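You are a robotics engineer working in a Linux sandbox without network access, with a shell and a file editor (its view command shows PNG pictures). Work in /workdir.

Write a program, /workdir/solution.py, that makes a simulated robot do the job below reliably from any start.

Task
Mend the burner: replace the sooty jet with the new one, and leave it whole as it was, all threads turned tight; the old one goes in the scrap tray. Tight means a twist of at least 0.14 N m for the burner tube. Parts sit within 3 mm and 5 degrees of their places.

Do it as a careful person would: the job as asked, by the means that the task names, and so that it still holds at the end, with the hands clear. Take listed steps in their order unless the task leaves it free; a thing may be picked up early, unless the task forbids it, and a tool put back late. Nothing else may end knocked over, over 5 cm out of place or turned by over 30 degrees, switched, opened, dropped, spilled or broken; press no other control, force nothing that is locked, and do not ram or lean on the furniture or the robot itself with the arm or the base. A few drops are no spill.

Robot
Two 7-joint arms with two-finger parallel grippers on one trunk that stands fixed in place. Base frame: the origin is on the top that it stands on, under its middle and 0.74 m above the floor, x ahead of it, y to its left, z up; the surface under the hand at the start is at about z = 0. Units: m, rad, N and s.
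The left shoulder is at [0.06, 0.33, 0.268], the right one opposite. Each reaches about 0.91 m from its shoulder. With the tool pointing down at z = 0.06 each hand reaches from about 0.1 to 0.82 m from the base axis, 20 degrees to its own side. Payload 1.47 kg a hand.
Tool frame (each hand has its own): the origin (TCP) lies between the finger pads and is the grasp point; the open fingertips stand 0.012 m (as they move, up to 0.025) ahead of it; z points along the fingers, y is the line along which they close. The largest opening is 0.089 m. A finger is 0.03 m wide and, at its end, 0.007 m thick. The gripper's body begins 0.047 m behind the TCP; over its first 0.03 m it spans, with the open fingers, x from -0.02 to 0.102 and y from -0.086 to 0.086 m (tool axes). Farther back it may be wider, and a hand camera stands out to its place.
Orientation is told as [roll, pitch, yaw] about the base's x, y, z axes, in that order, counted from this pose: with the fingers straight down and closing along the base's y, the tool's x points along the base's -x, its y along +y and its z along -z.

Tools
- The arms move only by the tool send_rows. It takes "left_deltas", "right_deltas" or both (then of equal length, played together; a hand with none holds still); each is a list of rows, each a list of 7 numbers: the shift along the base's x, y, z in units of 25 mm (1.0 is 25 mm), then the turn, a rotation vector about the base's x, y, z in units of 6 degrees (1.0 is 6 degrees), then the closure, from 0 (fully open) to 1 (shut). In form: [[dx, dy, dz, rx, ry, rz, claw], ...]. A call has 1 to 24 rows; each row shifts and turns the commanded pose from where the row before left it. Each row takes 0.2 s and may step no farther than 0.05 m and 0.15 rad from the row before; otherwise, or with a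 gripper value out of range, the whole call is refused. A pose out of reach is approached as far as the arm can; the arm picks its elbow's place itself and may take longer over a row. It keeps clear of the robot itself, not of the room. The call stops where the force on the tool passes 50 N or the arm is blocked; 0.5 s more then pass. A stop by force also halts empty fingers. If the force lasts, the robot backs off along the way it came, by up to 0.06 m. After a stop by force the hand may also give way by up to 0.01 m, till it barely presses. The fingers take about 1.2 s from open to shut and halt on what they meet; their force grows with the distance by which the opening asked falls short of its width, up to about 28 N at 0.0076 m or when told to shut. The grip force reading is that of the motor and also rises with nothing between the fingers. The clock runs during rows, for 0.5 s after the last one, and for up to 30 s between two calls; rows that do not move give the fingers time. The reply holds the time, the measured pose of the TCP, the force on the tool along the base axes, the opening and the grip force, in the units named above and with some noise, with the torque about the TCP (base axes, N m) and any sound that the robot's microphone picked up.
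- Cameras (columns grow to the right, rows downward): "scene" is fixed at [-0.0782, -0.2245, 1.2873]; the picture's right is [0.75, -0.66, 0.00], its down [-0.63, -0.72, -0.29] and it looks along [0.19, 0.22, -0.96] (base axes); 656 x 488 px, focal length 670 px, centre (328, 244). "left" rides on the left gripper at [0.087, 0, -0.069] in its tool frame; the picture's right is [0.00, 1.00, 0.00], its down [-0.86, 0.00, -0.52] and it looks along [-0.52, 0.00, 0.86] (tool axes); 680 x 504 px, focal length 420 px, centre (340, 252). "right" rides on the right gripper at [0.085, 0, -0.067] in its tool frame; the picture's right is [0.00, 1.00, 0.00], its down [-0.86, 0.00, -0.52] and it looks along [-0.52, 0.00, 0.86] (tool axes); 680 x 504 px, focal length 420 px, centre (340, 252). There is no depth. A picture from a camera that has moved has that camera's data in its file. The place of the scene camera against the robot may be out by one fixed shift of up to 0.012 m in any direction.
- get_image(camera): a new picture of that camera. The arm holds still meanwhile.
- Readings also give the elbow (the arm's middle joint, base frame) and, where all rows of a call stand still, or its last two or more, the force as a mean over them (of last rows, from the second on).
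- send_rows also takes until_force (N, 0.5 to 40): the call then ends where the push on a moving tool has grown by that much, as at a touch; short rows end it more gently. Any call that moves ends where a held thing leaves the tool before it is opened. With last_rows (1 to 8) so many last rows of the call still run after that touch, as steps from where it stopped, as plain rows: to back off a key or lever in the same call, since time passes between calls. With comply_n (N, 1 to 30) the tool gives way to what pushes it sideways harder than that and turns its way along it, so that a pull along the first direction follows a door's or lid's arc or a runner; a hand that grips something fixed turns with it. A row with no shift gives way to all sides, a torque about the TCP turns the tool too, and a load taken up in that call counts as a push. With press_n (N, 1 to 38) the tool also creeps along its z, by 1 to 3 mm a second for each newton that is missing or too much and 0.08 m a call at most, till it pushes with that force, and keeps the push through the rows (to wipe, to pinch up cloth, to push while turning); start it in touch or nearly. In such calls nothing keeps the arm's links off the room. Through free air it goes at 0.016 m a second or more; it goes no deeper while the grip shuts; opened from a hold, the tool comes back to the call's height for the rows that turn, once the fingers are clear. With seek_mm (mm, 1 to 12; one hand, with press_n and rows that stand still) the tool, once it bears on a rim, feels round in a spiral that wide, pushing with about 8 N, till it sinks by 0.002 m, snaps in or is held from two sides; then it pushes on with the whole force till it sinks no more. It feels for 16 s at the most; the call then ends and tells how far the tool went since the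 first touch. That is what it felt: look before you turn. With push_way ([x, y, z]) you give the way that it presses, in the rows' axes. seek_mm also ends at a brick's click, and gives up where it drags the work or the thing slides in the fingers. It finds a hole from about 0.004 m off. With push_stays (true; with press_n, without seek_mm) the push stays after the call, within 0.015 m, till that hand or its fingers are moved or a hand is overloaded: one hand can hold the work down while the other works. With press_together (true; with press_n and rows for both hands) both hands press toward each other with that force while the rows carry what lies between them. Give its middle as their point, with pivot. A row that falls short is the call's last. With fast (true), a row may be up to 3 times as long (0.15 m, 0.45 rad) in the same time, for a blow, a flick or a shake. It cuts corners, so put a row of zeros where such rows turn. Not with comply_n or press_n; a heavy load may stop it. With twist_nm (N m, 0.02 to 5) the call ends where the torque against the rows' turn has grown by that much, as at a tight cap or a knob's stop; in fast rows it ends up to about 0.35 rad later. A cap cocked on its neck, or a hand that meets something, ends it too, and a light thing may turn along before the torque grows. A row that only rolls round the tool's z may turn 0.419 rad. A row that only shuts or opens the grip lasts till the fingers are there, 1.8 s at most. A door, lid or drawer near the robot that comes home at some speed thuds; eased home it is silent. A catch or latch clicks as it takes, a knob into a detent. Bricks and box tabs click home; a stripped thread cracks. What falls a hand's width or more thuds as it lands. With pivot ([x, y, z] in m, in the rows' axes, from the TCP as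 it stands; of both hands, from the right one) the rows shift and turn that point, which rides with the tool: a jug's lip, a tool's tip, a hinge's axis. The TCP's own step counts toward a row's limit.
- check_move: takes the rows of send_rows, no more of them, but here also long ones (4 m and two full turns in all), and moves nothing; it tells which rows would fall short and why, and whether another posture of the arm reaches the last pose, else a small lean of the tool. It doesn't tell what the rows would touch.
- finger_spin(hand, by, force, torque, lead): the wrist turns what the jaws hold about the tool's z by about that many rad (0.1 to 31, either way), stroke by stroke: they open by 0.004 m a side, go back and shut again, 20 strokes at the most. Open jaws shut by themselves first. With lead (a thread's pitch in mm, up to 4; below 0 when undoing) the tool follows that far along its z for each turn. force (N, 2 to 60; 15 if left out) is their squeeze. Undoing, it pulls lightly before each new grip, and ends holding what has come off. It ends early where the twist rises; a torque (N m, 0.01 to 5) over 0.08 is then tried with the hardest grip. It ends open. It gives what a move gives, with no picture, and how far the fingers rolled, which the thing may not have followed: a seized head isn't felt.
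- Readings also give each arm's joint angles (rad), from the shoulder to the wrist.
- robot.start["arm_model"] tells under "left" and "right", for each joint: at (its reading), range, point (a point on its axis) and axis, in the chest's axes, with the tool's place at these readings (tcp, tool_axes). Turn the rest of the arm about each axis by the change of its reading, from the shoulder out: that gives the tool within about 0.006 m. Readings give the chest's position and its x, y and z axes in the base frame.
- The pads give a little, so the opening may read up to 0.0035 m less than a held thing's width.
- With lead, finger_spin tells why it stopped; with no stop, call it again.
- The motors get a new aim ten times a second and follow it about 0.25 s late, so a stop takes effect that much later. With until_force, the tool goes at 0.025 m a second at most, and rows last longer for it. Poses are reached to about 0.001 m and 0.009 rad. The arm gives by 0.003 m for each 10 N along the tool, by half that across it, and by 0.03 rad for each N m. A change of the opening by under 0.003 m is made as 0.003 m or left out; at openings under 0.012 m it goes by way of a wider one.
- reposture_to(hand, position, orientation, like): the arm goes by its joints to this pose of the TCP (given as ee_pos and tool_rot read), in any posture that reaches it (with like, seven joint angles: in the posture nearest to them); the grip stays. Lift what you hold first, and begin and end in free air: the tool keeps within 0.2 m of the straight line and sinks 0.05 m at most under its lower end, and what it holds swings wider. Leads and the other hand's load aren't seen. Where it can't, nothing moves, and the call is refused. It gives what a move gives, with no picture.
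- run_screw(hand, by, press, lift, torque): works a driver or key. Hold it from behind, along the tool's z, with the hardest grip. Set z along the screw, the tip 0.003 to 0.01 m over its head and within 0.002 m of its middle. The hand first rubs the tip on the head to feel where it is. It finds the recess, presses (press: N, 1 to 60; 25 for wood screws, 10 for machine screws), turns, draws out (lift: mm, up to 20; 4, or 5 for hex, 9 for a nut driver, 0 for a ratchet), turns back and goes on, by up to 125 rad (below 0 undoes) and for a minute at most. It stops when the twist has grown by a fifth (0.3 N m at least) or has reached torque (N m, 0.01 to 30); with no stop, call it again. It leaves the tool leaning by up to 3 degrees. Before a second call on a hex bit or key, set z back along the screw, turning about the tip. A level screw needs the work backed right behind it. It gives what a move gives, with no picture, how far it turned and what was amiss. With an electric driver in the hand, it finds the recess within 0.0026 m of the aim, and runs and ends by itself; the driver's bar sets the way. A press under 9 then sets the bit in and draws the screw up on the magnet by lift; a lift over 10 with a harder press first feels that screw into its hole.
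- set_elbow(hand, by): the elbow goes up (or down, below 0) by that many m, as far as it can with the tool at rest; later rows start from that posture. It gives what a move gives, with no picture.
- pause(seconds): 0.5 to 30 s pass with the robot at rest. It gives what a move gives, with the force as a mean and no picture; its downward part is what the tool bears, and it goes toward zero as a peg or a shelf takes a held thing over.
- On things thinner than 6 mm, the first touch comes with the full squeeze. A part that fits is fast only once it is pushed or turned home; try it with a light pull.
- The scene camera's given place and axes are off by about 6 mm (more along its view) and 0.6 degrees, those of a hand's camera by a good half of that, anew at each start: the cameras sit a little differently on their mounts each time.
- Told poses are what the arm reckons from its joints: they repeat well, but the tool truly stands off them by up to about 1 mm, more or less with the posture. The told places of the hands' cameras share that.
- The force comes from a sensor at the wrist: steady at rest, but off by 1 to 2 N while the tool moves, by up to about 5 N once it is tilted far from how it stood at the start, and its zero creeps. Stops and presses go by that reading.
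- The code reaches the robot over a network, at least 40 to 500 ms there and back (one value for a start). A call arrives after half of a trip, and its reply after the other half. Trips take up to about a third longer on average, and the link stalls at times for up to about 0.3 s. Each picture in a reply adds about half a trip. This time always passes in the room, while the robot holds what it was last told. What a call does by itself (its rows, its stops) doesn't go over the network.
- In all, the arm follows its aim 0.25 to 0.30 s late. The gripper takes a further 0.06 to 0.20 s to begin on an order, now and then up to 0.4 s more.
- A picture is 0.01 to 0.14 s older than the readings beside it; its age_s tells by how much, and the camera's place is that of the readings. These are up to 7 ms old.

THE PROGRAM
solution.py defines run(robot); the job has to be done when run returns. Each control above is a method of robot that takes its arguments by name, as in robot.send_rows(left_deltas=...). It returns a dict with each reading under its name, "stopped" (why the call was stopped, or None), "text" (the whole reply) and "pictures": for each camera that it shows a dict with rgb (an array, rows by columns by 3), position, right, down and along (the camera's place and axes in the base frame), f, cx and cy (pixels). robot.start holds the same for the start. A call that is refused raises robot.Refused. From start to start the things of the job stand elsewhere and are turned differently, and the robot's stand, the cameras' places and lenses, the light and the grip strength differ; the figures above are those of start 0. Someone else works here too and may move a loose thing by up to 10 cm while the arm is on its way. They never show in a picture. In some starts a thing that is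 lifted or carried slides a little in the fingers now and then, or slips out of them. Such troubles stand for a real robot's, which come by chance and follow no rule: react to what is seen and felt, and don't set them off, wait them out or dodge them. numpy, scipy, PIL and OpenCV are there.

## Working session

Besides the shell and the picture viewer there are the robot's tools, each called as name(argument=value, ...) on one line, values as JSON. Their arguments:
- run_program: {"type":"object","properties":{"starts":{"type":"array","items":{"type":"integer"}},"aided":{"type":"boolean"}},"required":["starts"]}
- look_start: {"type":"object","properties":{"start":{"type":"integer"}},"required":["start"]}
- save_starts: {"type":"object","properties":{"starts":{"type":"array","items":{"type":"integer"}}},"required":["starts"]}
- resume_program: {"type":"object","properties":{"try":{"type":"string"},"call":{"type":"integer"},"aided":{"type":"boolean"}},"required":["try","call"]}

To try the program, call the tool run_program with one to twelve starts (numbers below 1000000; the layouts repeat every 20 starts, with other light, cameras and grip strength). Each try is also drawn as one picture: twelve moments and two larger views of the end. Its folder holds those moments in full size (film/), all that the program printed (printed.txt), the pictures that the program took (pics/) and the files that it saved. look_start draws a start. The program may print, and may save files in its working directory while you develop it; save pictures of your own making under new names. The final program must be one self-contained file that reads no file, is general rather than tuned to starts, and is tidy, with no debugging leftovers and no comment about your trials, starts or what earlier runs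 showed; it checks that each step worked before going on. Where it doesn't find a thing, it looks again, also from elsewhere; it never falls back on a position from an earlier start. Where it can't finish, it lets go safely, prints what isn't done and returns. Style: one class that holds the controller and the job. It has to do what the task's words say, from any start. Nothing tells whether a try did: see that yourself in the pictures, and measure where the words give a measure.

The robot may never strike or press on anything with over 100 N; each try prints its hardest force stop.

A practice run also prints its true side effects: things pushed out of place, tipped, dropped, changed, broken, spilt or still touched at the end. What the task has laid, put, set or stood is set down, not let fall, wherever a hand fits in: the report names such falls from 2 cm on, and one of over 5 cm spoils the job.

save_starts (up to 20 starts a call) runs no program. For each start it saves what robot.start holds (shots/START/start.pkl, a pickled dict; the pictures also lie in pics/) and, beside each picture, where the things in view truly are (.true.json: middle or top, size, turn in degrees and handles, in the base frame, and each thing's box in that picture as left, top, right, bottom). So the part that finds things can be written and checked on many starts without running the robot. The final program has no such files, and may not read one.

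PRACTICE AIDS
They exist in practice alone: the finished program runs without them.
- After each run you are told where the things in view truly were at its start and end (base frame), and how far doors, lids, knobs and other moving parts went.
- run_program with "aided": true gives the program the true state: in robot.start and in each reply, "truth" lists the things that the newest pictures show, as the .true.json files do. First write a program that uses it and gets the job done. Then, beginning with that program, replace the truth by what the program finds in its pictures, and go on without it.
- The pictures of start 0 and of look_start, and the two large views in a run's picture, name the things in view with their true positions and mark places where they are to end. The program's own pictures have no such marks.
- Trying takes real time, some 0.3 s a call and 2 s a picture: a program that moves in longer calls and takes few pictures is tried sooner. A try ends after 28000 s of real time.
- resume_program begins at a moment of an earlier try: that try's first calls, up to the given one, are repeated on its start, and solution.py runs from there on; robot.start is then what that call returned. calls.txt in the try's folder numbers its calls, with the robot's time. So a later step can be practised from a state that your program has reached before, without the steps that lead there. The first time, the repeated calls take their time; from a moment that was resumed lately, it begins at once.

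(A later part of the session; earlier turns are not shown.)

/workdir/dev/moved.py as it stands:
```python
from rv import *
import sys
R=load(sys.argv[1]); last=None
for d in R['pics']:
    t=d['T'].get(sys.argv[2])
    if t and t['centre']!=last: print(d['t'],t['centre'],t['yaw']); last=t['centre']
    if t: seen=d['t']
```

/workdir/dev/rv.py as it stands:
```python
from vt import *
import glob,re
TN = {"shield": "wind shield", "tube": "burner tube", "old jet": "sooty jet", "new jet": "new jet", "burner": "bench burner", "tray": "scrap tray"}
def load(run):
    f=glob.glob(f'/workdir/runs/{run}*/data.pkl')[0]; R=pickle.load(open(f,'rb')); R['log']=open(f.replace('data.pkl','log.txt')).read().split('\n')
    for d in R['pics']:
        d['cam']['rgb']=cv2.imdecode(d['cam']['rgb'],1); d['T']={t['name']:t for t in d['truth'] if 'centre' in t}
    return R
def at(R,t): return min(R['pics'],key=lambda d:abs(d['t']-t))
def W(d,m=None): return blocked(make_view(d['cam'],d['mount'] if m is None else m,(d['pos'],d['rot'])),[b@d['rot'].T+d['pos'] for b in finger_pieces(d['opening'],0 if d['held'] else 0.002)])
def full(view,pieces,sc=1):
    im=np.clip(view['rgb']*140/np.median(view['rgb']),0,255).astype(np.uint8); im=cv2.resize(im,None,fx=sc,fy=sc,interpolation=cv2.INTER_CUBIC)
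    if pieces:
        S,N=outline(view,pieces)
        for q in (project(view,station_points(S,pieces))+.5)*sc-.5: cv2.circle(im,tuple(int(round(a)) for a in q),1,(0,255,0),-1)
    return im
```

run_program(starts=[260,261,264,265,266,267,268,273,270,274,289,292], aided=true)

```text
start 260: the program ran to its end; ended at 537 s after 340 calls; force stops 0; side effects: none; picture: runs/088_start260/film.png
truly, at the start (base frame, m): wind shield middle [0.285, 0.045, 0.109], turned -90.0 degrees; new jet middle [0.113, -0.131, 0.006], turned -45.0 degrees; burner tube middle [0.285, 0.045, 0.104], turned -90.0 degrees; scrap tray top [0.215, 0.205, 0.004], turned -90.0 degrees; burner leaflet middle [0.538, 0.105, 0.133], turned -84.0 degrees; small gas can middle [0.265, -0.235, 0.07], turned -90.0 degrees; bench burner middle [0.285, 0.045, 0.038], turned -90.0 degrees; scrap tray middle [0.215, 0.205, 0.009], turned -90.0 degrees; refill leaflet middle [0.564, -0.445, 0.133], turned -90.0 degrees
truly, at the end (base frame, m): wind shield middle [0.171, 0.03, 0.051], turned 155.0 degrees; new jet middle [0.113, -0.131, 0.006], turned -45.0 degrees; burner tube middle [0.24, -0.026, 0.04], turned -161.0 degrees; sooty jet middle [0.282, 0.043, 0.081], turned -90.0 degrees; scrap tray top [0.215, 0.205, 0.004], turned -90.0 degrees; bench burner middle [0.282, 0.043, 0.038], turned -90.0 degrees; small gas can middle [0.265, -0.235, 0.07], turned -90.0 degrees; scrap tray middle [0.215, 0.205, 0.009], turned -90.0 degrees; burner leaflet middle [0.538, 0.105, 0.133], turned -84.0 degrees
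Setback: dropped.
shield found r 212 z 0.028 tilt 90 err [-1.4 -0.8 -1. ] y149 t90 False
Setback: dropped.
shield found r 121 z 0.028 tilt 90 err [-1.3 -0.2 -1. ] y-107 t90 False
Setback: dropped.
tube found r 12 z 0.11 tilt 19 err [-2.6 -1.3 -0.8] y142 t19 False
Setback: dropped.
tube found r 0 z 0.109 tilt 0  True
Setback: dropped.
tube found r 14 z 0.11 tilt 21 err [-1.1 -1.9 -0.6] y169 t21 False
t 536.8

start 261: the program ran to its end; ended at 1270 s after 844 calls; force stops 0; side effects: none; picture: runs/088_start261/film.png
truly, at the start (base frame, m): wind shield middle [0.335, 0.045, 0.109], turned -90.0 degrees; new jet middle [0.343, -0.051, 0.006], turned -127.0 degrees; burner tube middle [0.335, 0.045, 0.104], turned -90.0 degrees; scrap tray top [0.265, 0.205, 0.004], turned -90.0 degrees; bench burner middle [0.335, 0.045, 0.038], turned -90.0 degrees; burner leaflet middle [0.574, 0.03, 0.133], turned -101.0 degrees; small gas can middle [0.315, -0.235, 0.07], turned -90.0 degrees; scrap tray middle [0.265, 0.205, 0.009], turned -90.0 degrees
truly, at the end (base frame, m): wind shield middle [0.22, 0.03, 0.051], turned 126.0 degrees; new jet middle [0.343, -0.051, 0.006], turned -127.0 degrees; burner tube middle [0.368, -0.017, 0.04], turned -88.0 degrees; sooty jet middle [0.334, 0.045, 0.081], turned -90.0 degrees; scrap tray top [0.265, 0.206, 0.004], turned -90.0 degrees; bench burner middle [0.334, 0.045, 0.038], turned -90.0 degrees; scrap tray middle [0.265, 0.206, 0.009], turned -90.0 degrees; burner leaflet middle [0.574, 0.03, 0.133], turned -101.0 degrees; small gas can middle [0.315, -0.235, 0.07], turned -90.0 degrees
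Setback: dropped.
shield found r 9 z 0.113 tilt 5 err [-1.7 -1.2  0. ] y-58 t5 False
Setback: dropped.
shield found r 176 z 0.04 tilt 101 err [-3.1  0.8 -4.7] y13 t101 False
Setback: dropped.
Setback: the tube was not found.
Setback: the tube was not found.
Setback: the tube was not found.
Setback: the tube was not found.
tube LOST r 71 z 0.04 tilt 140  False
FAILED seek
t 1269.2

start 264: the program ran to its end; ended at 979 s after 557 calls; force stops 0; side effects: rf can was pushed out of place; picture: runs/088_start264/film.png
truly, at the start (base frame, m): wind shield middle [0.285, 0.045, 0.109], turned -90.0 degrees; new jet middle [0.079, -0.051, 0.006], turned -153.0 degrees; burner tube middle [0.285, 0.045, 0.104], turned -90.0 degrees; scrap tray top [0.215, 0.205, 0.004], turned -90.0 degrees; burner leaflet middle [0.53, 0.017, 0.133], turned -85.0 degrees; small gas can middle [0.265, -0.235, 0.07], turned -90.0 degrees; bench burner middle [0.285, 0.045, 0.038], turned -90.0 degrees; scrap tray middle [0.215, 0.205, 0.009], turned -90.0 degrees
truly, at the end (base frame, m): wind shield middle [0.424, -0.173, 0.028], turned -3.0 degrees; new jet middle [0.079, -0.051, 0.006], turned -153.0 degrees; burner tube middle [0.216, -0.056, 0.025], turned 45.0 degrees; sooty jet middle [0.284, 0.043, 0.081], turned -89.0 degrees; scrap tray top [0.215, 0.205, 0.004], turned -90.0 degrees; bench burner middle [0.284, 0.043, 0.038], turned -89.0 degrees; small gas can middle [0.263, -0.267, 0.07], turned 177.0 degrees; scrap tray middle [0.215, 0.205, 0.009], turned -90.0 degrees; burner leaflet middle [0.53, 0.017, 0.133], turned -85.0 degrees
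Setback: dropped.
shield found r 9 z 0.114 tilt 4 err [ 0.9  0.3 -1. ] y-91 t4 False
Setback: dropped.
shield found r 259 z 0.028 tilt 90 err [-0.2 -0.4 -1. ] y-3 t90 False
Setback: dropped.
tube found r 85 z 0.021 tilt 100 err [ 2.3  2.7 -5.5] y-32 t100 False
Setback: the tube is not where it was.
Setback: the right hand did not get where it was sent.
Setback: dropped.
tube found r 95 z 0.016 tilt 92 err [ 1.2 -0.2 -0.5] y123 t92 False
Setback: dropped.
tube found r 120 z 0.025 tilt 106 err [ 1.3 -2.1 -1.2] y45 t106 False
t 978.5

start 265: the program ran to its end; ended at 681 s after 972 calls; force stops 0; side effects: none; picture: runs/088_start265/film.png
truly, at the start (base frame, m): wind shield middle [0.335, 0.045, 0.109], turned -90.0 degrees; new jet middle [0.366, -0.157, 0.006], turned 160.0 degrees; burner tube middle [0.335, 0.045, 0.104], turned -90.0 degrees; scrap tray top [0.21, -0.001, 0.004], turned 19.0 degrees; small gas can middle [0.315, -0.235, 0.07], turned -90.0 degrees; bench burner middle [0.335, 0.045, 0.038], turned -90.0 degrees; burner leaflet middle [0.583, 0.115, 0.133], turned -81.0 degrees; refill leaflet middle [0.614, -0.445, 0.133], turned -90.0 degrees; thumbtack middle [0.245, -0.395, 0.016], turned -90.0 degrees; scrap tray middle [0.21, -0.001, 0.009], turned 19.0 degrees
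truly, at the end (base frame, m): wind shield middle [0.009, 0.217, 0.028], turned -61.0 degrees; new jet middle [0.366, -0.157, 0.006], turned 160.0 degrees; burner tube middle [0.335, 0.045, 0.104], turned -90.0 degrees; scrap tray top [0.21, -0.002, 0.004], turned 20.0 degrees; bench burner middle [0.335, 0.045, 0.038], turned -90.0 degrees; scrap tray middle [0.21, -0.002, 0.009], turned 20.0 degrees; burner leaflet middle [0.583, 0.115, 0.133], turned -81.0 degrees
Setback: dropped.
shield found r 1 z 0.109 tilt 0  True
Setback: dropped.
Setback: the shield was not found.
Setback: the shield was not found.
Setback: the shield was not found.
Setback: the shield was not found.
shield LOST r 369 z 0.028 tilt 90  False
FAILED seek
t 680.5

start 266: the program ran to its end; ended at 802 s after 457 calls; force stops 0; side effects: none; picture: runs/088_start266/film.png
truly, at the start (base frame, m): wind shield middle [0.335, 0.145, 0.109], turned -90.0 degrees; new jet middle [0.066, 0.158, 0.006], turned 38.0 degrees; burner tube middle [0.335, 0.145, 0.104], turned -90.0 degrees; scrap tray top [0.265, 0.305, 0.004], turned -90.0 degrees; burner leaflet middle [0.509, 0.117, 0.133], turned -89.0 degrees; bench burner middle [0.335, 0.145, 0.038], turned -90.0 degrees; small gas can middle [0.315, -0.135, 0.07], turned -90.0 degrees; scrap tray middle [0.265, 0.305, 0.009], turned -90.0 degrees
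truly, at the end (base frame, m): wind shield middle [0.213, 0.057, 0.028], turned 156.0 degrees; new jet middle [0.066, 0.158, 0.006], turned 38.0 degrees; burner tube middle [0.263, -0.055, 0.04], turned 165.0 degrees; sooty jet middle [0.334, 0.142, 0.081], turned -91.0 degrees; scrap tray top [0.265, 0.305, 0.004], turned -90.0 degrees; small gas can middle [0.315, -0.135, 0.07], turned -90.0 degrees; bench burner middle [0.334, 0.142, 0.038], turned -90.0 degrees; burner leaflet middle [0.509, 0.117, 0.133], turned -89.0 degrees; scrap tray middle [0.265, 0.305, 0.009], turned -90.0 degrees
Setback: dropped.
shield found r 180 z 0.028 tilt 90 err [ 0.1  0.6 -1. ] y73 t90 False
Setback: dropped.
Setback: the shield was not found.
shield found r 150 z 0.028 tilt 90 err [-0.4 -0.7 -1. ] y156 t90 False
Setback: dropped.
tube found r 0 z 0.109 tilt 0  True
Setback: dropped.
tube found r 11 z 0.11 tilt 17 err [ 2.7 -0.1 -0.5] y131 t17 False
Setback: dropped.
tube found r 12 z 0.109 tilt 19 err [-0.8  2.1  1.2] y167 t19 False
t 801.2

start 267: the program ran to its end; ended at 776 s after 877 calls; force stops 0; side effects: bn guard on the floor; picture: runs/088_start267/film.png
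truly, at the start (base frame, m): wind shield middle [0.335, 0.145, 0.109], turned -90.0 degrees; new jet middle [0.083, 0.141, 0.006], turned 170.0 degrees; burner tube middle [0.335, 0.145, 0.104], turned -90.0 degrees; scrap tray top [0.265, 0.305, 0.004], turned -90.0 degrees; burner leaflet middle [0.561, 0.114, 0.133], turned -90.0 degrees; bench burner middle [0.335, 0.145, 0.038], turned -90.0 degrees; small gas can middle [0.315, -0.135, 0.07], turned -90.0 degrees; scrap tray middle [0.265, 0.305, 0.009], turned -90.0 degrees
truly, at the end (base frame, m): new jet middle [0.083, 0.141, 0.006], turned 170.0 degrees; burner tube middle [0.335, 0.145, 0.104], turned -90.0 degrees; scrap tray top [0.265, 0.305, 0.004], turned -90.0 degrees; bench burner middle [0.335, 0.145, 0.038], turned -90.0 degrees; scrap tray middle [0.265, 0.305, 0.009], turned -90.0 degrees; burner leaflet middle [0.561, 0.114, 0.133], turned -90.0 degrees; small gas can middle [0.315, -0.135, 0.07], turned -90.0 degrees
Setback: dropped.
shield found r 0 z 0.109 tilt 0  True
Setback: dropped.
Setback: the shield was not found.
Setback: the shield was not found.
Setback: the shield was not found.
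Setback: the shield was not found.
shield LOST r 439 z -0.712 tilt 90  False
FAILED seek
t 775.2

start 268: the program ran to its end; ended at 639 s after 383 calls; force stops 0; side effects: none; picture: runs/088_start268/film.png
truly, at the start (base frame, m): wind shield middle [0.285, 0.045, 0.109], turned -90.0 degrees; new jet middle [0.239, -0.144, 0.006], turned -164.0 degrees; burner tube middle [0.285, 0.045, 0.104], turned -90.0 degrees; scrap tray top [0.215, 0.205, 0.004], turned -90.0 degrees; burner leaflet middle [0.567, 0.129, 0.133], turned -86.0 degrees; small gas can middle [0.265, -0.235, 0.07], turned -90.0 degrees; scrap tray middle [0.215, 0.205, 0.009], turned -90.0 degrees; bench burner middle [0.285, 0.045, 0.038], turned -90.0 degrees; thumbtack middle [0.195, -0.315, 0.016], turned -90.0 degrees; thumbtack middle [0.195, -0.355, 0.016], turned -90.0 degrees
truly, at the end (base frame, m): wind shield middle [0.076, 0.082, 0.028], turned -113.0 degrees; burner tube middle [0.109, 0.017, 0.016], turned -49.0 degrees; sooty jet middle [0.285, 0.045, 0.081], turned -90.0 degrees; scrap tray top [0.215, 0.205, 0.004], turned -90.0 degrees; bench burner middle [0.285, 0.045, 0.038], turned -90.0 degrees; scrap tray middle [0.215, 0.205, 0.009], turned -90.0 degrees; small gas can middle [0.265, -0.235, 0.07], turned -90.0 degrees; thumbtack middle [0.195, -0.315, 0.016], turned -90.0 degrees
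Setback: the shield slipped out of the fingers.
Setback: the shield slipped out of the fingers.
Setback: dropped.
shield found r 0 z 0.109 tilt 0  True
Setback: dropped.
shield found r 210 z 0.028 tilt 90 err [-0.3  1.6  4.3] y-113 t90 False
Setback: dropped.
tube found r 14 z 0.11 tilt 21 err [0.4 0.1 0.9] y163 t21 False
Setback: dropped.
tube found r 183 z 0.016 tilt 92 err [ 0.5  0.7 -0.5] y150 t92 False
Setback: dropped.
tube found r 178 z 0.016 tilt 92 err [-2.3 -1.3 -0.5] y-49 t92 False
t 638.6

start 273: the program ran to its end; ended at 945 s after 560 calls; force stops 0; side effects: none; picture: runs/088_start273/film.png
truly, at the start (base frame, m): wind shield middle [0.235, 0.145, 0.109], turned -90.0 degrees; new jet middle [0.274, -0.005, 0.006], turned 81.0 degrees; burner tube middle [0.235, 0.145, 0.104], turned -90.0 degrees; scrap tray top [0.091, 0.091, 0.004], turned 80.0 degrees; burner leaflet middle [0.433, 0.249, 0.133], turned -100.0 degrees; small gas can middle [0.215, -0.135, 0.07], turned -90.0 degrees; bench burner middle [0.235, 0.145, 0.038], turned -90.0 degrees; scrap tray middle [0.091, 0.091, 0.009], turned 80.0 degrees
truly, at the end (base frame, m): wind shield middle [0.171, -0.067, 0.051], turned -28.0 degrees; burner tube middle [0.197, 0.328, 0.016], turned 11.0 degrees; sooty jet middle [0.234, 0.144, 0.081], turned -89.0 degrees; scrap tray top [0.091, 0.091, 0.004], turned 80.0 degrees; burner leaflet middle [0.436, 0.249, 0.133], turned -99.0 degrees; bench burner middle [0.234, 0.144, 0.038], turned -89.0 degrees; scrap tray middle [0.091, 0.091, 0.009], turned 80.0 degrees
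Setback: dropped.
shield found r 0 z 0.109 tilt 0  True
Setback: the shield slipped out of the fingers.
Setback: the right hand did not get where it was sent.
Setback: dropped.
shield found r 221 z 0.051 tilt 0 err [0.2 1.3 0. ] y-28 t0 False
Setback: dropped.
tube found r 95 z 0.016 tilt 92 err [-0.8  0.2 -0.5] y89 t92 False
Setback: the tube slipped out of the fingers.
Setback: the tube slipped out of the fingers.
Setback: dropped.
tube found r 12 z 0.11 tilt 19 err [3.1 2.9 0.6] y-98 t19 False
Setback: dropped.
tube found r 188 z 0.016 tilt 92 err [ 0.3  2.9 -0.5] y11 t92 False
t 944.4

start 270: the program ran to its end; ended at 463 s after 312 calls; force stops 0; side effects: none; picture: runs/088_start270/film.png
truly, at the start (base frame, m): wind shield middle [0.335, 0.095, 0.109], turned -90.0 degrees; new jet middle [0.387, -0.097, 0.006], turned -118.0 degrees; burner tube middle [0.335, 0.095, 0.104], turned -90.0 degrees; scrap tray top [0.208, 0.05, 0.004], turned -112.0 degrees; small gas can middle [0.315, -0.185, 0.07], turned -90.0 degrees; burner leaflet middle [0.567, 0.07, 0.133], turned -75.0 degrees; bench burner middle [0.335, 0.095, 0.038], turned -90.0 degrees; thumbtack middle [0.245, -0.265, 0.016], turned -90.0 degrees; thumbtack middle [0.245, -0.305, 0.016], turned -90.0 degrees; scrap tray middle [0.208, 0.05, 0.009], turned -112.0 degrees; thumbtack middle [0.245, -0.345, 0.016], turned -90.0 degrees
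truly, at the end (base frame, m): wind shield middle [0.227, -0.12, 0.051], turned -95.0 degrees; new jet middle [0.387, -0.097, 0.006], turned -118.0 degrees; burner tube middle [0.15, 0.127, 0.016], turned 80.0 degrees; sooty jet middle [0.335, 0.094, 0.081], turned -89.0 degrees; scrap tray top [0.208, 0.05, 0.004], turned -112.0 degrees; scrap tray middle [0.208, 0.05, 0.009], turned -112.0 degrees; bench burner middle [0.334, 0.094, 0.038], turned -90.0 degrees; small gas can middle [0.315, -0.185, 0.07], turned -90.0 degrees; burner leaflet middle [0.567, 0.07, 0.133], turned -75.0 degrees; thumbtack middle [0.245, -0.265, 0.016], turned -90.0 degrees
Setback: dropped.
shield found r 0 z 0.109 tilt 0  True
Setback: dropped.
shield found r 241 z 0.051 tilt 0 err [ 0.4 -1.   0. ] y-95 t0 False
Setback: dropped.
tube found r 197 z 0.016 tilt 92 err [-1.5 -0.2 -0.5] y-6 t92 False
Setback: dropped.
tube found r 15 z 0.11 tilt 22 err [ 0.6 -2.9  0.1] y138 t22 False
Setback: dropped.
tube found r 187 z 0.016 tilt 92 err [-1.1  0.8  3.7] y80 t92 False
t 462.3

start 274: the program ran to its end; ended at 1645 s after 921 calls; force stops 0; side effects: none; picture: runs/088_start274/film.png
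truly, at the start (base frame, m): wind shield middle [0.335, 0.095, 0.109], turned -90.0 degrees; new jet middle [0.119, -0.002, 0.006], turned 72.0 degrees; burner tube middle [0.335, 0.095, 0.104], turned -90.0 degrees; scrap tray top [0.265, 0.255, 0.004], turned -90.0 degrees; burner leaflet middle [0.572, 0.075, 0.133], turned -106.0 degrees; scrap tray middle [0.265, 0.255, 0.009], turned -90.0 degrees; small gas can middle [0.315, -0.185, 0.07], turned -90.0 degrees; bench burner middle [0.335, 0.095, 0.038], turned -90.0 degrees; refill leaflet middle [0.614, -0.395, 0.133], turned -90.0 degrees
truly, at the end (base frame, m): wind shield middle [0.28, 0.142, 0.028], turned -31.0 degrees; new jet middle [0.119, -0.002, 0.006], turned 72.0 degrees; burner tube middle [0.198, 0.134, 0.034], turned 4.0 degrees; sooty jet middle [0.335, 0.094, 0.081], turned -90.0 degrees; scrap tray top [0.265, 0.257, 0.004], turned -91.0 degrees; bench burner middle [0.335, 0.094, 0.038], turned -90.0 degrees; scrap tray middle [0.265, 0.257, 0.009], turned -91.0 degrees; burner leaflet middle [0.573, 0.075, 0.133], turned -106.0 degrees
Setback: dropped.
shield found r 0 z 0.109 tilt 0  True
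Setback: dropped.
shield found r 84 z 0.028 tilt 90 err [ 0.1 -1.  -1. ] y-31 t90 False
Setback: dropped.
tube found r 86 z 0.016 tilt 92 err [ 2.1 -0.1 -0.5] y-162 t92 False
Setback: dropped.
Setback: the tube was not found.
tube found r 143 z 0.034 tilt 124 err [ 0.1 -3.7 -6.1] y4 t124 False
Setback: the tube is not where it was.
Setback: the tube is not where it was.
Setback: the tube was not found.
Setback: the tube was not found.
Setback: the tube is not where it was.
FAILED drop
t 1644.0

start 289: the program ran to its end; ended at 530 s after 343 calls; force stops 0; side effects: none; picture: runs/088_start289/film.png
truly, at the start (base frame, m): wind shield middle [0.235, 0.145, 0.109], turned -90.0 degrees; new jet middle [0.208, 0.053, 0.006], turned -87.0 degrees; burner tube middle [0.235, 0.145, 0.104], turned -90.0 degrees; scrap tray top [0.105, 0.101, 0.004], turned 51.0 degrees; burner leaflet middle [0.477, 0.26, 0.133], turned -84.0 degrees; small gas can middle [0.215, -0.135, 0.07], turned -90.0 degrees; bench burner middle [0.235, 0.145, 0.038], turned -90.0 degrees; scrap tray middle [0.105, 0.101, 0.009], turned 51.0 degrees
truly, at the end (base frame, m): wind shield middle [0.278, -0.047, 0.051], turned -89.0 degrees; new jet middle [0.208, 0.053, 0.006], turned -87.0 degrees; burner tube middle [0.36, 0.162, 0.04], turned 114.0 degrees; scrap tray top [0.105, 0.101, 0.004], turned 51.0 degrees; bench burner middle [0.235, 0.145, 0.038], turned -90.0 degrees; burner leaflet middle [0.477, 0.26, 0.133], turned -84.0 degrees; scrap tray middle [0.105, 0.101, 0.009], turned 51.0 degrees; small gas can middle [0.215, -0.135, 0.07], turned -90.0 degrees
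Setback: dropped.
shield found r 1 z 0.109 tilt 0  True
Setback: dropped.
shield found r 197 z 0.051 tilt 0 err [-0.3 -0.2  0. ] y-89 t0 False
Setback: dropped.
tube found r 175 z 0.016 tilt 91 err [1.4 1.4 3.7] y-7 t91 False
Setback: dropped.
tube found r 176 z 0.016 tilt 92 err [ 0.3  0.4 -0.5] y-175 t92 False
Setback: dropped.
tube found r 30 z 0.11 tilt 45 err [-0.4 -1.3 -0.4] y175 t45 False
Setback: there is no room to lay the tube anew.
t 529.3

start 292: the program ran to its end; ended at 1148 s after 652 calls; force stops 0; side effects: bn tube on the floor; picture: runs/088_start292/film.png
truly, at the start (base frame, m): wind shield middle [0.335, 0.095, 0.109], turned -90.0 degrees; new jet middle [0.237, 0.054, 0.006], turned 161.0 degrees; burner tube middle [0.335, 0.095, 0.104], turned -90.0 degrees; scrap tray top [0.265, 0.255, 0.004], turned -90.0 degrees; burner leaflet middle [0.523, 0.201, 0.133], turned -94.0 degrees; scrap tray middle [0.265, 0.255, 0.009], turned -90.0 degrees; small gas can middle [0.315, -0.185, 0.07], turned -90.0 degrees; bench burner middle [0.335, 0.095, 0.038], turned -90.0 degrees
truly, at the end (base frame, m): wind shield middle [0.454, -0.195, 0.028], turned 61.0 degrees; new jet middle [0.237, 0.054, 0.006], turned 161.0 degrees; burner tube middle [0.02, -0.878, -0.724], turned 112.0 degrees; sooty jet middle [0.335, 0.094, 0.081], turned -91.0 degrees; scrap tray top [0.265, 0.255, 0.004], turned -90.0 degrees; bench burner middle [0.335, 0.094, 0.038], turned -91.0 degrees; burner leaflet middle [0.523, 0.201, 0.133], turned -94.0 degrees; scrap tray middle [0.265, 0.255, 0.009], turned -90.0 degrees; small gas can middle [0.315, -0.185, 0.07], turned -90.0 degrees; thumbtack middle [0.245, -0.265, 0.016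], turned -90.0 degrees
Setback: dropped.
shield found r 0 z 0.109 tilt 0  True
Setback: dropped.
shield found r 313 z 0.028 tilt 90 err [ 0.9 -0.3 -1. ] y61 t90 False
Setback: the tube slipped out of the fingers.
Setback: the tube slipped out of the fingers.
Setback: the tube was not found.
Setback: the tube was not found.
Setback: the tube was not found.
FAILED drop
t 1147.2
```

```bash
cd /workdir; n=$(grep -n "did not get where" runs/088_start264/log.txt | head -1 | cut -d: -f1); sed -n "$((n-32)),$((n+3))p" runs/088_start264/log.txt | grep -v " pic " | cut -c1-230; python dev/moved.py 088_start264 'small gas can'
```

```text
 667.3 r n0 {'hand': 'right', 'by': 0.04281123300555723} p=[ 300.7 -220.   330.4] r=[  0.1  20.2 -29.8] F=[-1.0, -0.1, 0.3] Tz=-0.01 op=88.8 q=[-133   35  154  128    3   95 -123] el=536 
 670.1 r n7 {'fast': True} p=[299.8  20.4 329.8] r=[ -0.3  19.9 -20.3] F=[-0.7, -0.3, 0.3] Tz=-0.01 op=88.8 q=[-102    6  149  106   15   87 -114] el=564 
 672.8 r n6 {'fast': True} p=[259.9 250.4 330.1] r=[  0.   19.9 -40.1] F=[-0.7, -0.3, 0.5] Tz=-0.02 op=88.8 q=[-94 -26 148  72  34  84 -86] el=511 
 675.9 r n7 {'fast': True} p=[179.8 170.  329.8] r=[   0.2   19.9 -110. ] F=[-0.6, -0.5, 1.3] Tz=-0.01 op=88.8 q=[-70  10 150 116 -10  53  14] el=565 
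 678.7 r n6 {'fast': True} p=[220.  -60.8 329.2] r=[   0.2   20.  -110. ] F=[-0.7, -0.4, 1.1] Tz=-0.01 op=88.8 q=[-86  56 156 145 -24  69  11] el=470 
 682.5 r n8 {'fast': True} p=[ 519.6 -138.8  330.9] r=[ -0.4  14.9 179.8] F=[-1.1, -0.5, 1.4] Tz=0.04 op=88.8 q=[-100   12  130  112  -18   63   36] el=562 
 684.9 r n5 {'fast': True} p=[500.3  29.7 330. ] r=[   0.5   18.1 -170.1] F=[-0.7, -0.6, 1.6] Tz=0.03 op=88.8 q=[-95  -8 135  99  -5  61  33] el=554 
 687.3 r n5 {'fast': True} p=[460.  190.5 329.2] r=[   0.4   20.  -159.7] F=[-0.6, -0.3, 1.7] Tz=0.02 op=88.8 q=[-96 -28 142  76   7  65  29] el=509 
 687.3 # confirm shield [ 424.3 -174.1   27.   266.2    0. ] q=0.64 err [ 0.3 -1.1 -1. ] y-3 t90
 687.3 # likely tube [ 521. -228.   16.  345.    0.] 0.21; [208.  80.  16. 165.   0.] 0.42; [ 260. -272.   40.    0.   90.] 0.37; [ 335. -408.   16.   95.    0.] 0.30; [243. 205.  16.  89.   0.] 0.28; [ 61. -75.  16. 241.   0.] 0.
 701.1 r n8  p=[234.6  96.2 126.8] r=[   0.    10.3 -150.2] F=[-1.1, 0.2, 1.4] Tz=-0.01 op=88.8 q=[-71  -3 140 135  -9  35  47] el=559 
 706.5 r n12  p=[192.4 107.1 126.4] r=[ -0.1   9.8 -60.1] F=[-1.1, -0.1, 0.7] Tz=0.0 op=88.8 q=[-66  -3 136 134  16  38 -61] el=559 
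 706.5 # find tube [208.8  76.1  19.7 151.   -6. ] q=0.44 err [ 2.8 -0.9 -1.3] y-32 t100
 713.4 r n21  p=[179.9  90.   80.7] r=[  0.1  45.  151.1] F=[-1.2, 0.2, 2.1] Tz=0.06 op=45.6 q=[-60 -27 149 118 -28  65 136] el=508 
 714.5 r n1  p=[180.2  92.2  79.1] r=[  0.1  45.  151.2] F=[-1.0, 0.0, 2.0] Tz=0.07 op=45.6 q=[-60 -28 149 117 -27  65 136] el=506 
 714.5 # confirm tube [207.8  78.   19.7 161.9  -6. ] q=0.38 err [ 1.8  1.  -1.3] y-32 t100
 716.4 r n2  p=[176.2  88.6  65. ] r=[ -0.2  45.2 161.5] F=[-1.0, -0.3, 2.2] Tz=0.08 op=45.6 q=[-57 -25 148 125 -35  57 136] el=514 
 718.6 r n7 {'until_force': 3.0} p=[176.8  88.6  31.5] r=[ -0.3  45.  161.7] F=[-1.0, -0.2, 2.1] Tz=0.07 op=45.6 q=[-59 -30 150 124 -35  52 138] el=499 
 720.5 r n1  p=[176.8  88.4  31.5] r=[ -0.3  45.  161.7] F=[-1.0, -0.6, 3.3] Tz=0.07 op=28.8 q=[-59 -30 150 124 -35  52 138] el=499 
 720.5 check: right hand would fall short: row 6, 7, 8 (row 6: the arm would meet the other arm; short by 0.003 m and 0.384 rad; another posture of the arm reaches 
 723.9 r n24  p=[177.   87.8 153.3] r=[ -0.3  44.9 161.7] F=[-1.1, -0.1, 1.2] Tz=0.07 op=28.8 q=[-55 -13 147 123 -38  69 131] el=544 right hand out of reach, approached as far as the arm can: row 4 (row 4: the arm would meet the o
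 723.9 #! the right hand did not get where it was sent
 727.5 r n12  p=[254.6 -56.1 278.1] r=[  -0.1    0.  -125.7] F=[-1.3, 0.1, 0.0] Tz=0.0 op=28.8 q=[-55  51 130 132 -37  87  36] el=477 
 729.1 r n0 {'hand': 'right', 'by': 0.06509814365650303} p=[254.7 -55.7 277.2] r=[  -0.2    0.  -125.6] F=[-1.2, -0.3, -0.3] Tz=0.02 op=28.8 q=[-87  33 149 134 -17  76  17] el=538 
 732.2 r n7  p=[ 299.2 -127.5   96.5] r=[  -0.3  -50.9 -125. ] F=[-1.5, 0.3, -1.5] Tz=0.2 op=28.8 q=[-94 -32 136 114   8  92 -22] el=496 
6.8 [0.265, -0.235, 0.07] -90.0
160.5 [0.263, -0.267, 0.07] 177.0
```

```bash
cd /workdir && for n in $(grep -n "tube slipped" runs/088_start292/log.txt | cut -d: -f1); do sed -n "$((n-9)),$((n))p" runs/088_start292/log.txt | grep -v " pic " | cut -c1-230; echo; done; grep "likely\|# find" runs/088_start265/log.txt | tail -5 | cut -c1-200; grep "#" runs/088_start274/log.txt | tail -42 | grep -v "confirm shield" | cut -c1-170
```

```text
 465.5 ## scrap_old_jet call 249
 468.1 r n2  p=[260.5 -98.4 126.8] r=[  0.   -0.1 -30.1] F=[-0.1, 0.0, -0.4] Tz=0.0 op=46.5 q=[-89  31 137 157 -28  50 -79] el=538 
 469.2 r n1  p=[260.5 -99.2 126.7] r=[  0.   -0.1 -29.9] F=[0.1, 0.3, -0.3] Tz=-0.01 op=46.5 q=[-89  31 137 157 -28  51 -79] el=538 
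 469.2 # confirm tube [260.6 -99.7  40.  343.7  90. ] q=0.80 err [0.6 0.3 0. ] y123 t0
 471.1 r n1  p=[ 260.7 -100.1  112.3] r=[ -0.1  -0.1 -29.9] F=[0.2, 0.2, -0.3] Tz=0.0 op=46.5 q=[-88  29 135 158 -28  47 -80] el=542 
 473.5 r n7 {'until_force': 3.0} p=[ 260.7 -100.1   78. ] r=[ -0.1  -0.1 -29.9] F=[-0.4, 0.4, -0.3] Tz=-0.01 op=46.5 q=[-85  23 129 160 -29  39 -80] el=551 
 475.2 r n1  p=[ 260.5 -100.    78.3] r=[ -0.2   0.2 -29.5] F=[-0.3, 0.3, 1.0] Tz=0.0 op=28.4 q=[-86  22 131 160 -27  38 -82] el=552 
 478.0 r n9  p=[276.3 -60.  164.9] r=[ -0.2  -0.1 -31. ] F=[-0.2, 0.4, 0.0] Tz=-0.01 op=0.0 q=[-84  26 137 146 -22  56 -80] el=548 stopped in row 5 (right hand): the held thing left the tool; the commanded pose is now the measured
 478.0 #! the tube slipped out of the fingers

 528.0 # find tube [ 237.  -144.2   15.5  239.3    0. ] q=0.56 err [ 1.  -0.2 -0.5] y151 t92
 533.7 r n8  p=[ 236.6 -143.9   65.9] r=[  0.    0.1 -30.7] F=[-0.7, 0.2, -0.6] Tz=0.0 op=88.4 q=[-98  30 136 169 -34  39 -80] el=541 
 533.7 # confirm tube [ 237.7 -143.3   15.5  239.5    0. ] q=0.65 err [ 1.7  0.7 -0.5] y151 t92
 535.7 r n1  p=[ 237.5 -142.6   52.2] r=[ -0.1   0.2 -30.9] F=[-0.6, 0.2, -0.4] Tz=-0.01 op=88.4 q=[-96  26 134 169 -34  34 -80] el=548 
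 536.9 r n1  p=[ 237.3 -143.7   51. ] r=[  0.    0.2 -30.4] F=[-0.5, 0.1, -0.5] Tz=-0.01 op=88.4 q=[-97  26 134 170 -34  34 -80] el=548 
 539.2 r n7 {'until_force': 3.0} p=[ 238.4 -143.5   16.6] r=[ -0.1   0.2 -30.4] F=[-0.7, 0.2, -0.1] Tz=-0.02 op=88.4 q=[-90  13 127 170 -31  21 -83] el=560 
 541.4 r n1  p=[ 238.1 -143.8   16.8] r=[  0.1  -0.3 -30.3] F=[-0.2, 0.0, 0.6] Tz=-0.03 op=79.9 q=[-91  14 127 171 -32  21 -81] el=560 
 550.0 r n15  p=[199.1 -39.4  53.2] r=[-0.3 -0.5 17.2] F=[-0.8, -0.1, 5.8] Tz=0.01 op=18.5 q=[ -65   11  126  158  -20   30 -118] el=561 stopped in row 8 (right hand): the held thing left the tool; the commanded pose is now the me
 550.0 #! the tube slipped out of the fingers

 624.8 # find shield [220.1  -2.8  30.  300.8   0. ] q=0.20 err [ 211.1 -219.8    2. ] y-61 t90
 645.5 # likely shield [  9. 217.  27. 208.   0.] 0.50; [  3. 398.  27. 218.   0.] 0.20; [226.   2.  30. 108.   0.] 0.24;
 645.5 # find shield [  0.9 208.7  27.    0.    0. ] q=0.00 err [-8.1 -8.3 -1. ] y-61 t90
 674.0 # find shield [228.7  -6.6  30.  288.1   0. ] q=0.28 err [ 219.7 -223.6    2. ] y-61 t90
 674.0 # find shield [ -5.1 390.2  27.    0.    0. ] q=0.00 err [-14.1 173.2  -1. ] y-61 t90
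1176.9 # likely tube [200. 137.  16. 153.   0.] 0.31; [293. 256.  16. 269.   0.] 0.31; [ 382. -393.   16.   89.    0.] 0.26; [266. 229.  19.  -1.   0.] 0.29;
1195.9 # find tube [198.3 130.4  27.9 133.6 -18. ] q=0.36 err [ 0.3 -3.6 -6.1] y4 t124
1207.7 # find tube [288.7 258.4  18.5  89.3   0. ] q=0.32 err [ 90.7 124.4 -15.5] y4 t124
1219.6 # find tube [260.1 231.3  18.5 180.7   0. ] q=0.19 err [ 62.1  97.3 -15.5] y4 t124
1249.2 # likely tube [445. 466.  16. 181.   0.] 0.14; [198. 128.  16. 137.   0.] 0.30; [ 382. -392.   16.   90.    0.] 0.26; [293. 256.  16.  91.   0.] 0.29; [266. 229.  
1267.5 # find tube [197.2 125.9  15.5 133.9   0. ] q=0.31 err [ -0.8  -8.1 -18.5] y4 t124
1278.5 # find tube [289.6 257.8  18.5 270.1   0. ] q=0.23 err [ 91.6 123.8 -15.5] y4 t124
1293.5 # find tube [271.1 230.8  18.5 179.3   0. ] q=0.24 err [ 73.1  96.8 -15.5] y4 t124
1301.3 # seat tube [335.6  94.  109.2   0.   90. ] q=0.15 err [137.6 -40.   75.2] y4 t124
1301.3 # askew tube [345.4  81.  109.5 302.2  58.1] q=0.28 err [147.4 -53.   75.5] y4 t124
1301.3 #! the tube was not found
1325.4 # likely tube [444. 466.  16.  -1.   0.] 0.15; [198. 127.  16. 137.   0.] 0.31; [293. 256.  16. 269.   0.] 0.30; [ 382. -391.   16.  270.    0.] 0.26; [267. 229.  
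1343.3 # find tube [190.9 128.2  15.5 122.6   0. ] q=0.23 err [ -7.1  -5.8 -18.5] y4 t124
1352.6 # find tube [290.3 263.9  18.5 269.6   0. ] q=0.23 err [ 92.3 129.9 -15.5] y4 t124
1365.5 # find tube [263.1 229.1  18.5 180.8   0. ] q=0.29 err [ 65.1  95.1 -15.5] y4 t124
1392.1 # likely tube [465. 466.  16.  -1.   0.] 0.15; [200. 136.  16. 151.   0.] 0.28; [-61. 139.  16.  90.   0.] 0.18; [293. 256.  16.  90.   0.] 0.29; [267. 229.  19. 1
1410.0 # find tube [291.1 257.5  18.5 270.7   0. ] q=0.27 err [ 93.1 123.5 -15.5] y4 t124
1421.5 # find tube [199.3 133.   31.8 134.5 -24. ] q=0.31 err [ 1.3 -1.  -2.2] y4 t124
1433.8 # find tube [264.4 230.1  18.5   1.4   0. ] q=0.23 err [ 66.4  96.1 -15.5] y4 t124
1462.6 # likely tube [200. 136.  16. 151.   0.] 0.27; [292. 256.  16. 269.   0.] 0.29; [469. 466.  16. 181.   0.] 0.15; [598. 462.  16. 176.   0.] 0.19; [292. 255.  19. 2
1479.6 # find tube [291.  261.6  18.5 270.9   0. ] q=0.28 err [ 93.  127.6 -15.5] y4 t124
1490.7 # find tube [204.9 140.3  15.5 163.6   0. ] q=0.22 err [  6.9   6.3 -18.5] y4 t124
1503.4 # find tube [291.1 254.5  18.5 270.9   0. ] q=0.32 err [ 93.1 120.5 -15.5] y4 t124
1512.7 # seat tube [336.2  93.9 108.3   0.   90. ] q=0.15 err [138.2 -40.1  74.3] y4 t124
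1512.7 # askew tube [342.3 112.8 109.1  83.5  65.8] q=0.25 err [144.3 -21.2  75.1] y4 t124
1512.7 #! the tube was not found
1539.3 # likely tube [198. 128.  16. 137.   0.] 0.31; [293. 256.  16. 268.   0.] 0.30; [266. 229.  19.  -1.   0.] 0.27;
1556.9 # find tube [197.7 130.6  27.9 135.2 -18. ] q=0.38 err [-0.3 -3.4 -6.1] y4 t124
1567.9 # find tube [289.4 260.7  18.5  89.2   0. ] q=0.32 err [ 91.4 126.7 -15.5] y4 t124
1579.3 # find tube [273.7 231.4  18.5  -1.2   0. ] q=0.19 err [ 75.7  97.4 -15.5] y4 t124
1607.4 # likely tube [198. 127.  16. 137.   0.] 0.30; [-92. 179.  16. 195.   0.] 0.17; [ 382. -392.   16.  271.    0.] 0.28; [293. 256.  16. 268.   0.] 0.31; [266. 229.  
1624.6 # find tube [288.3 258.6  18.5  89.4   0. ] q=0.34 err [ 90.3 124.6 -15.5] y4 t124
1638.0 # find tube [200.  133.1  31.8 507.1 -24. ] q=0.42 err [ 2.  -0.9 -2.2] y4 t124
1644.0 # confirm tube [200.9 132.   31.8 506.  -24. ] q=0.35 err [ 2.9 -2.  -2.2] y4 t124
1644.0 #! the tube is not where it was
```

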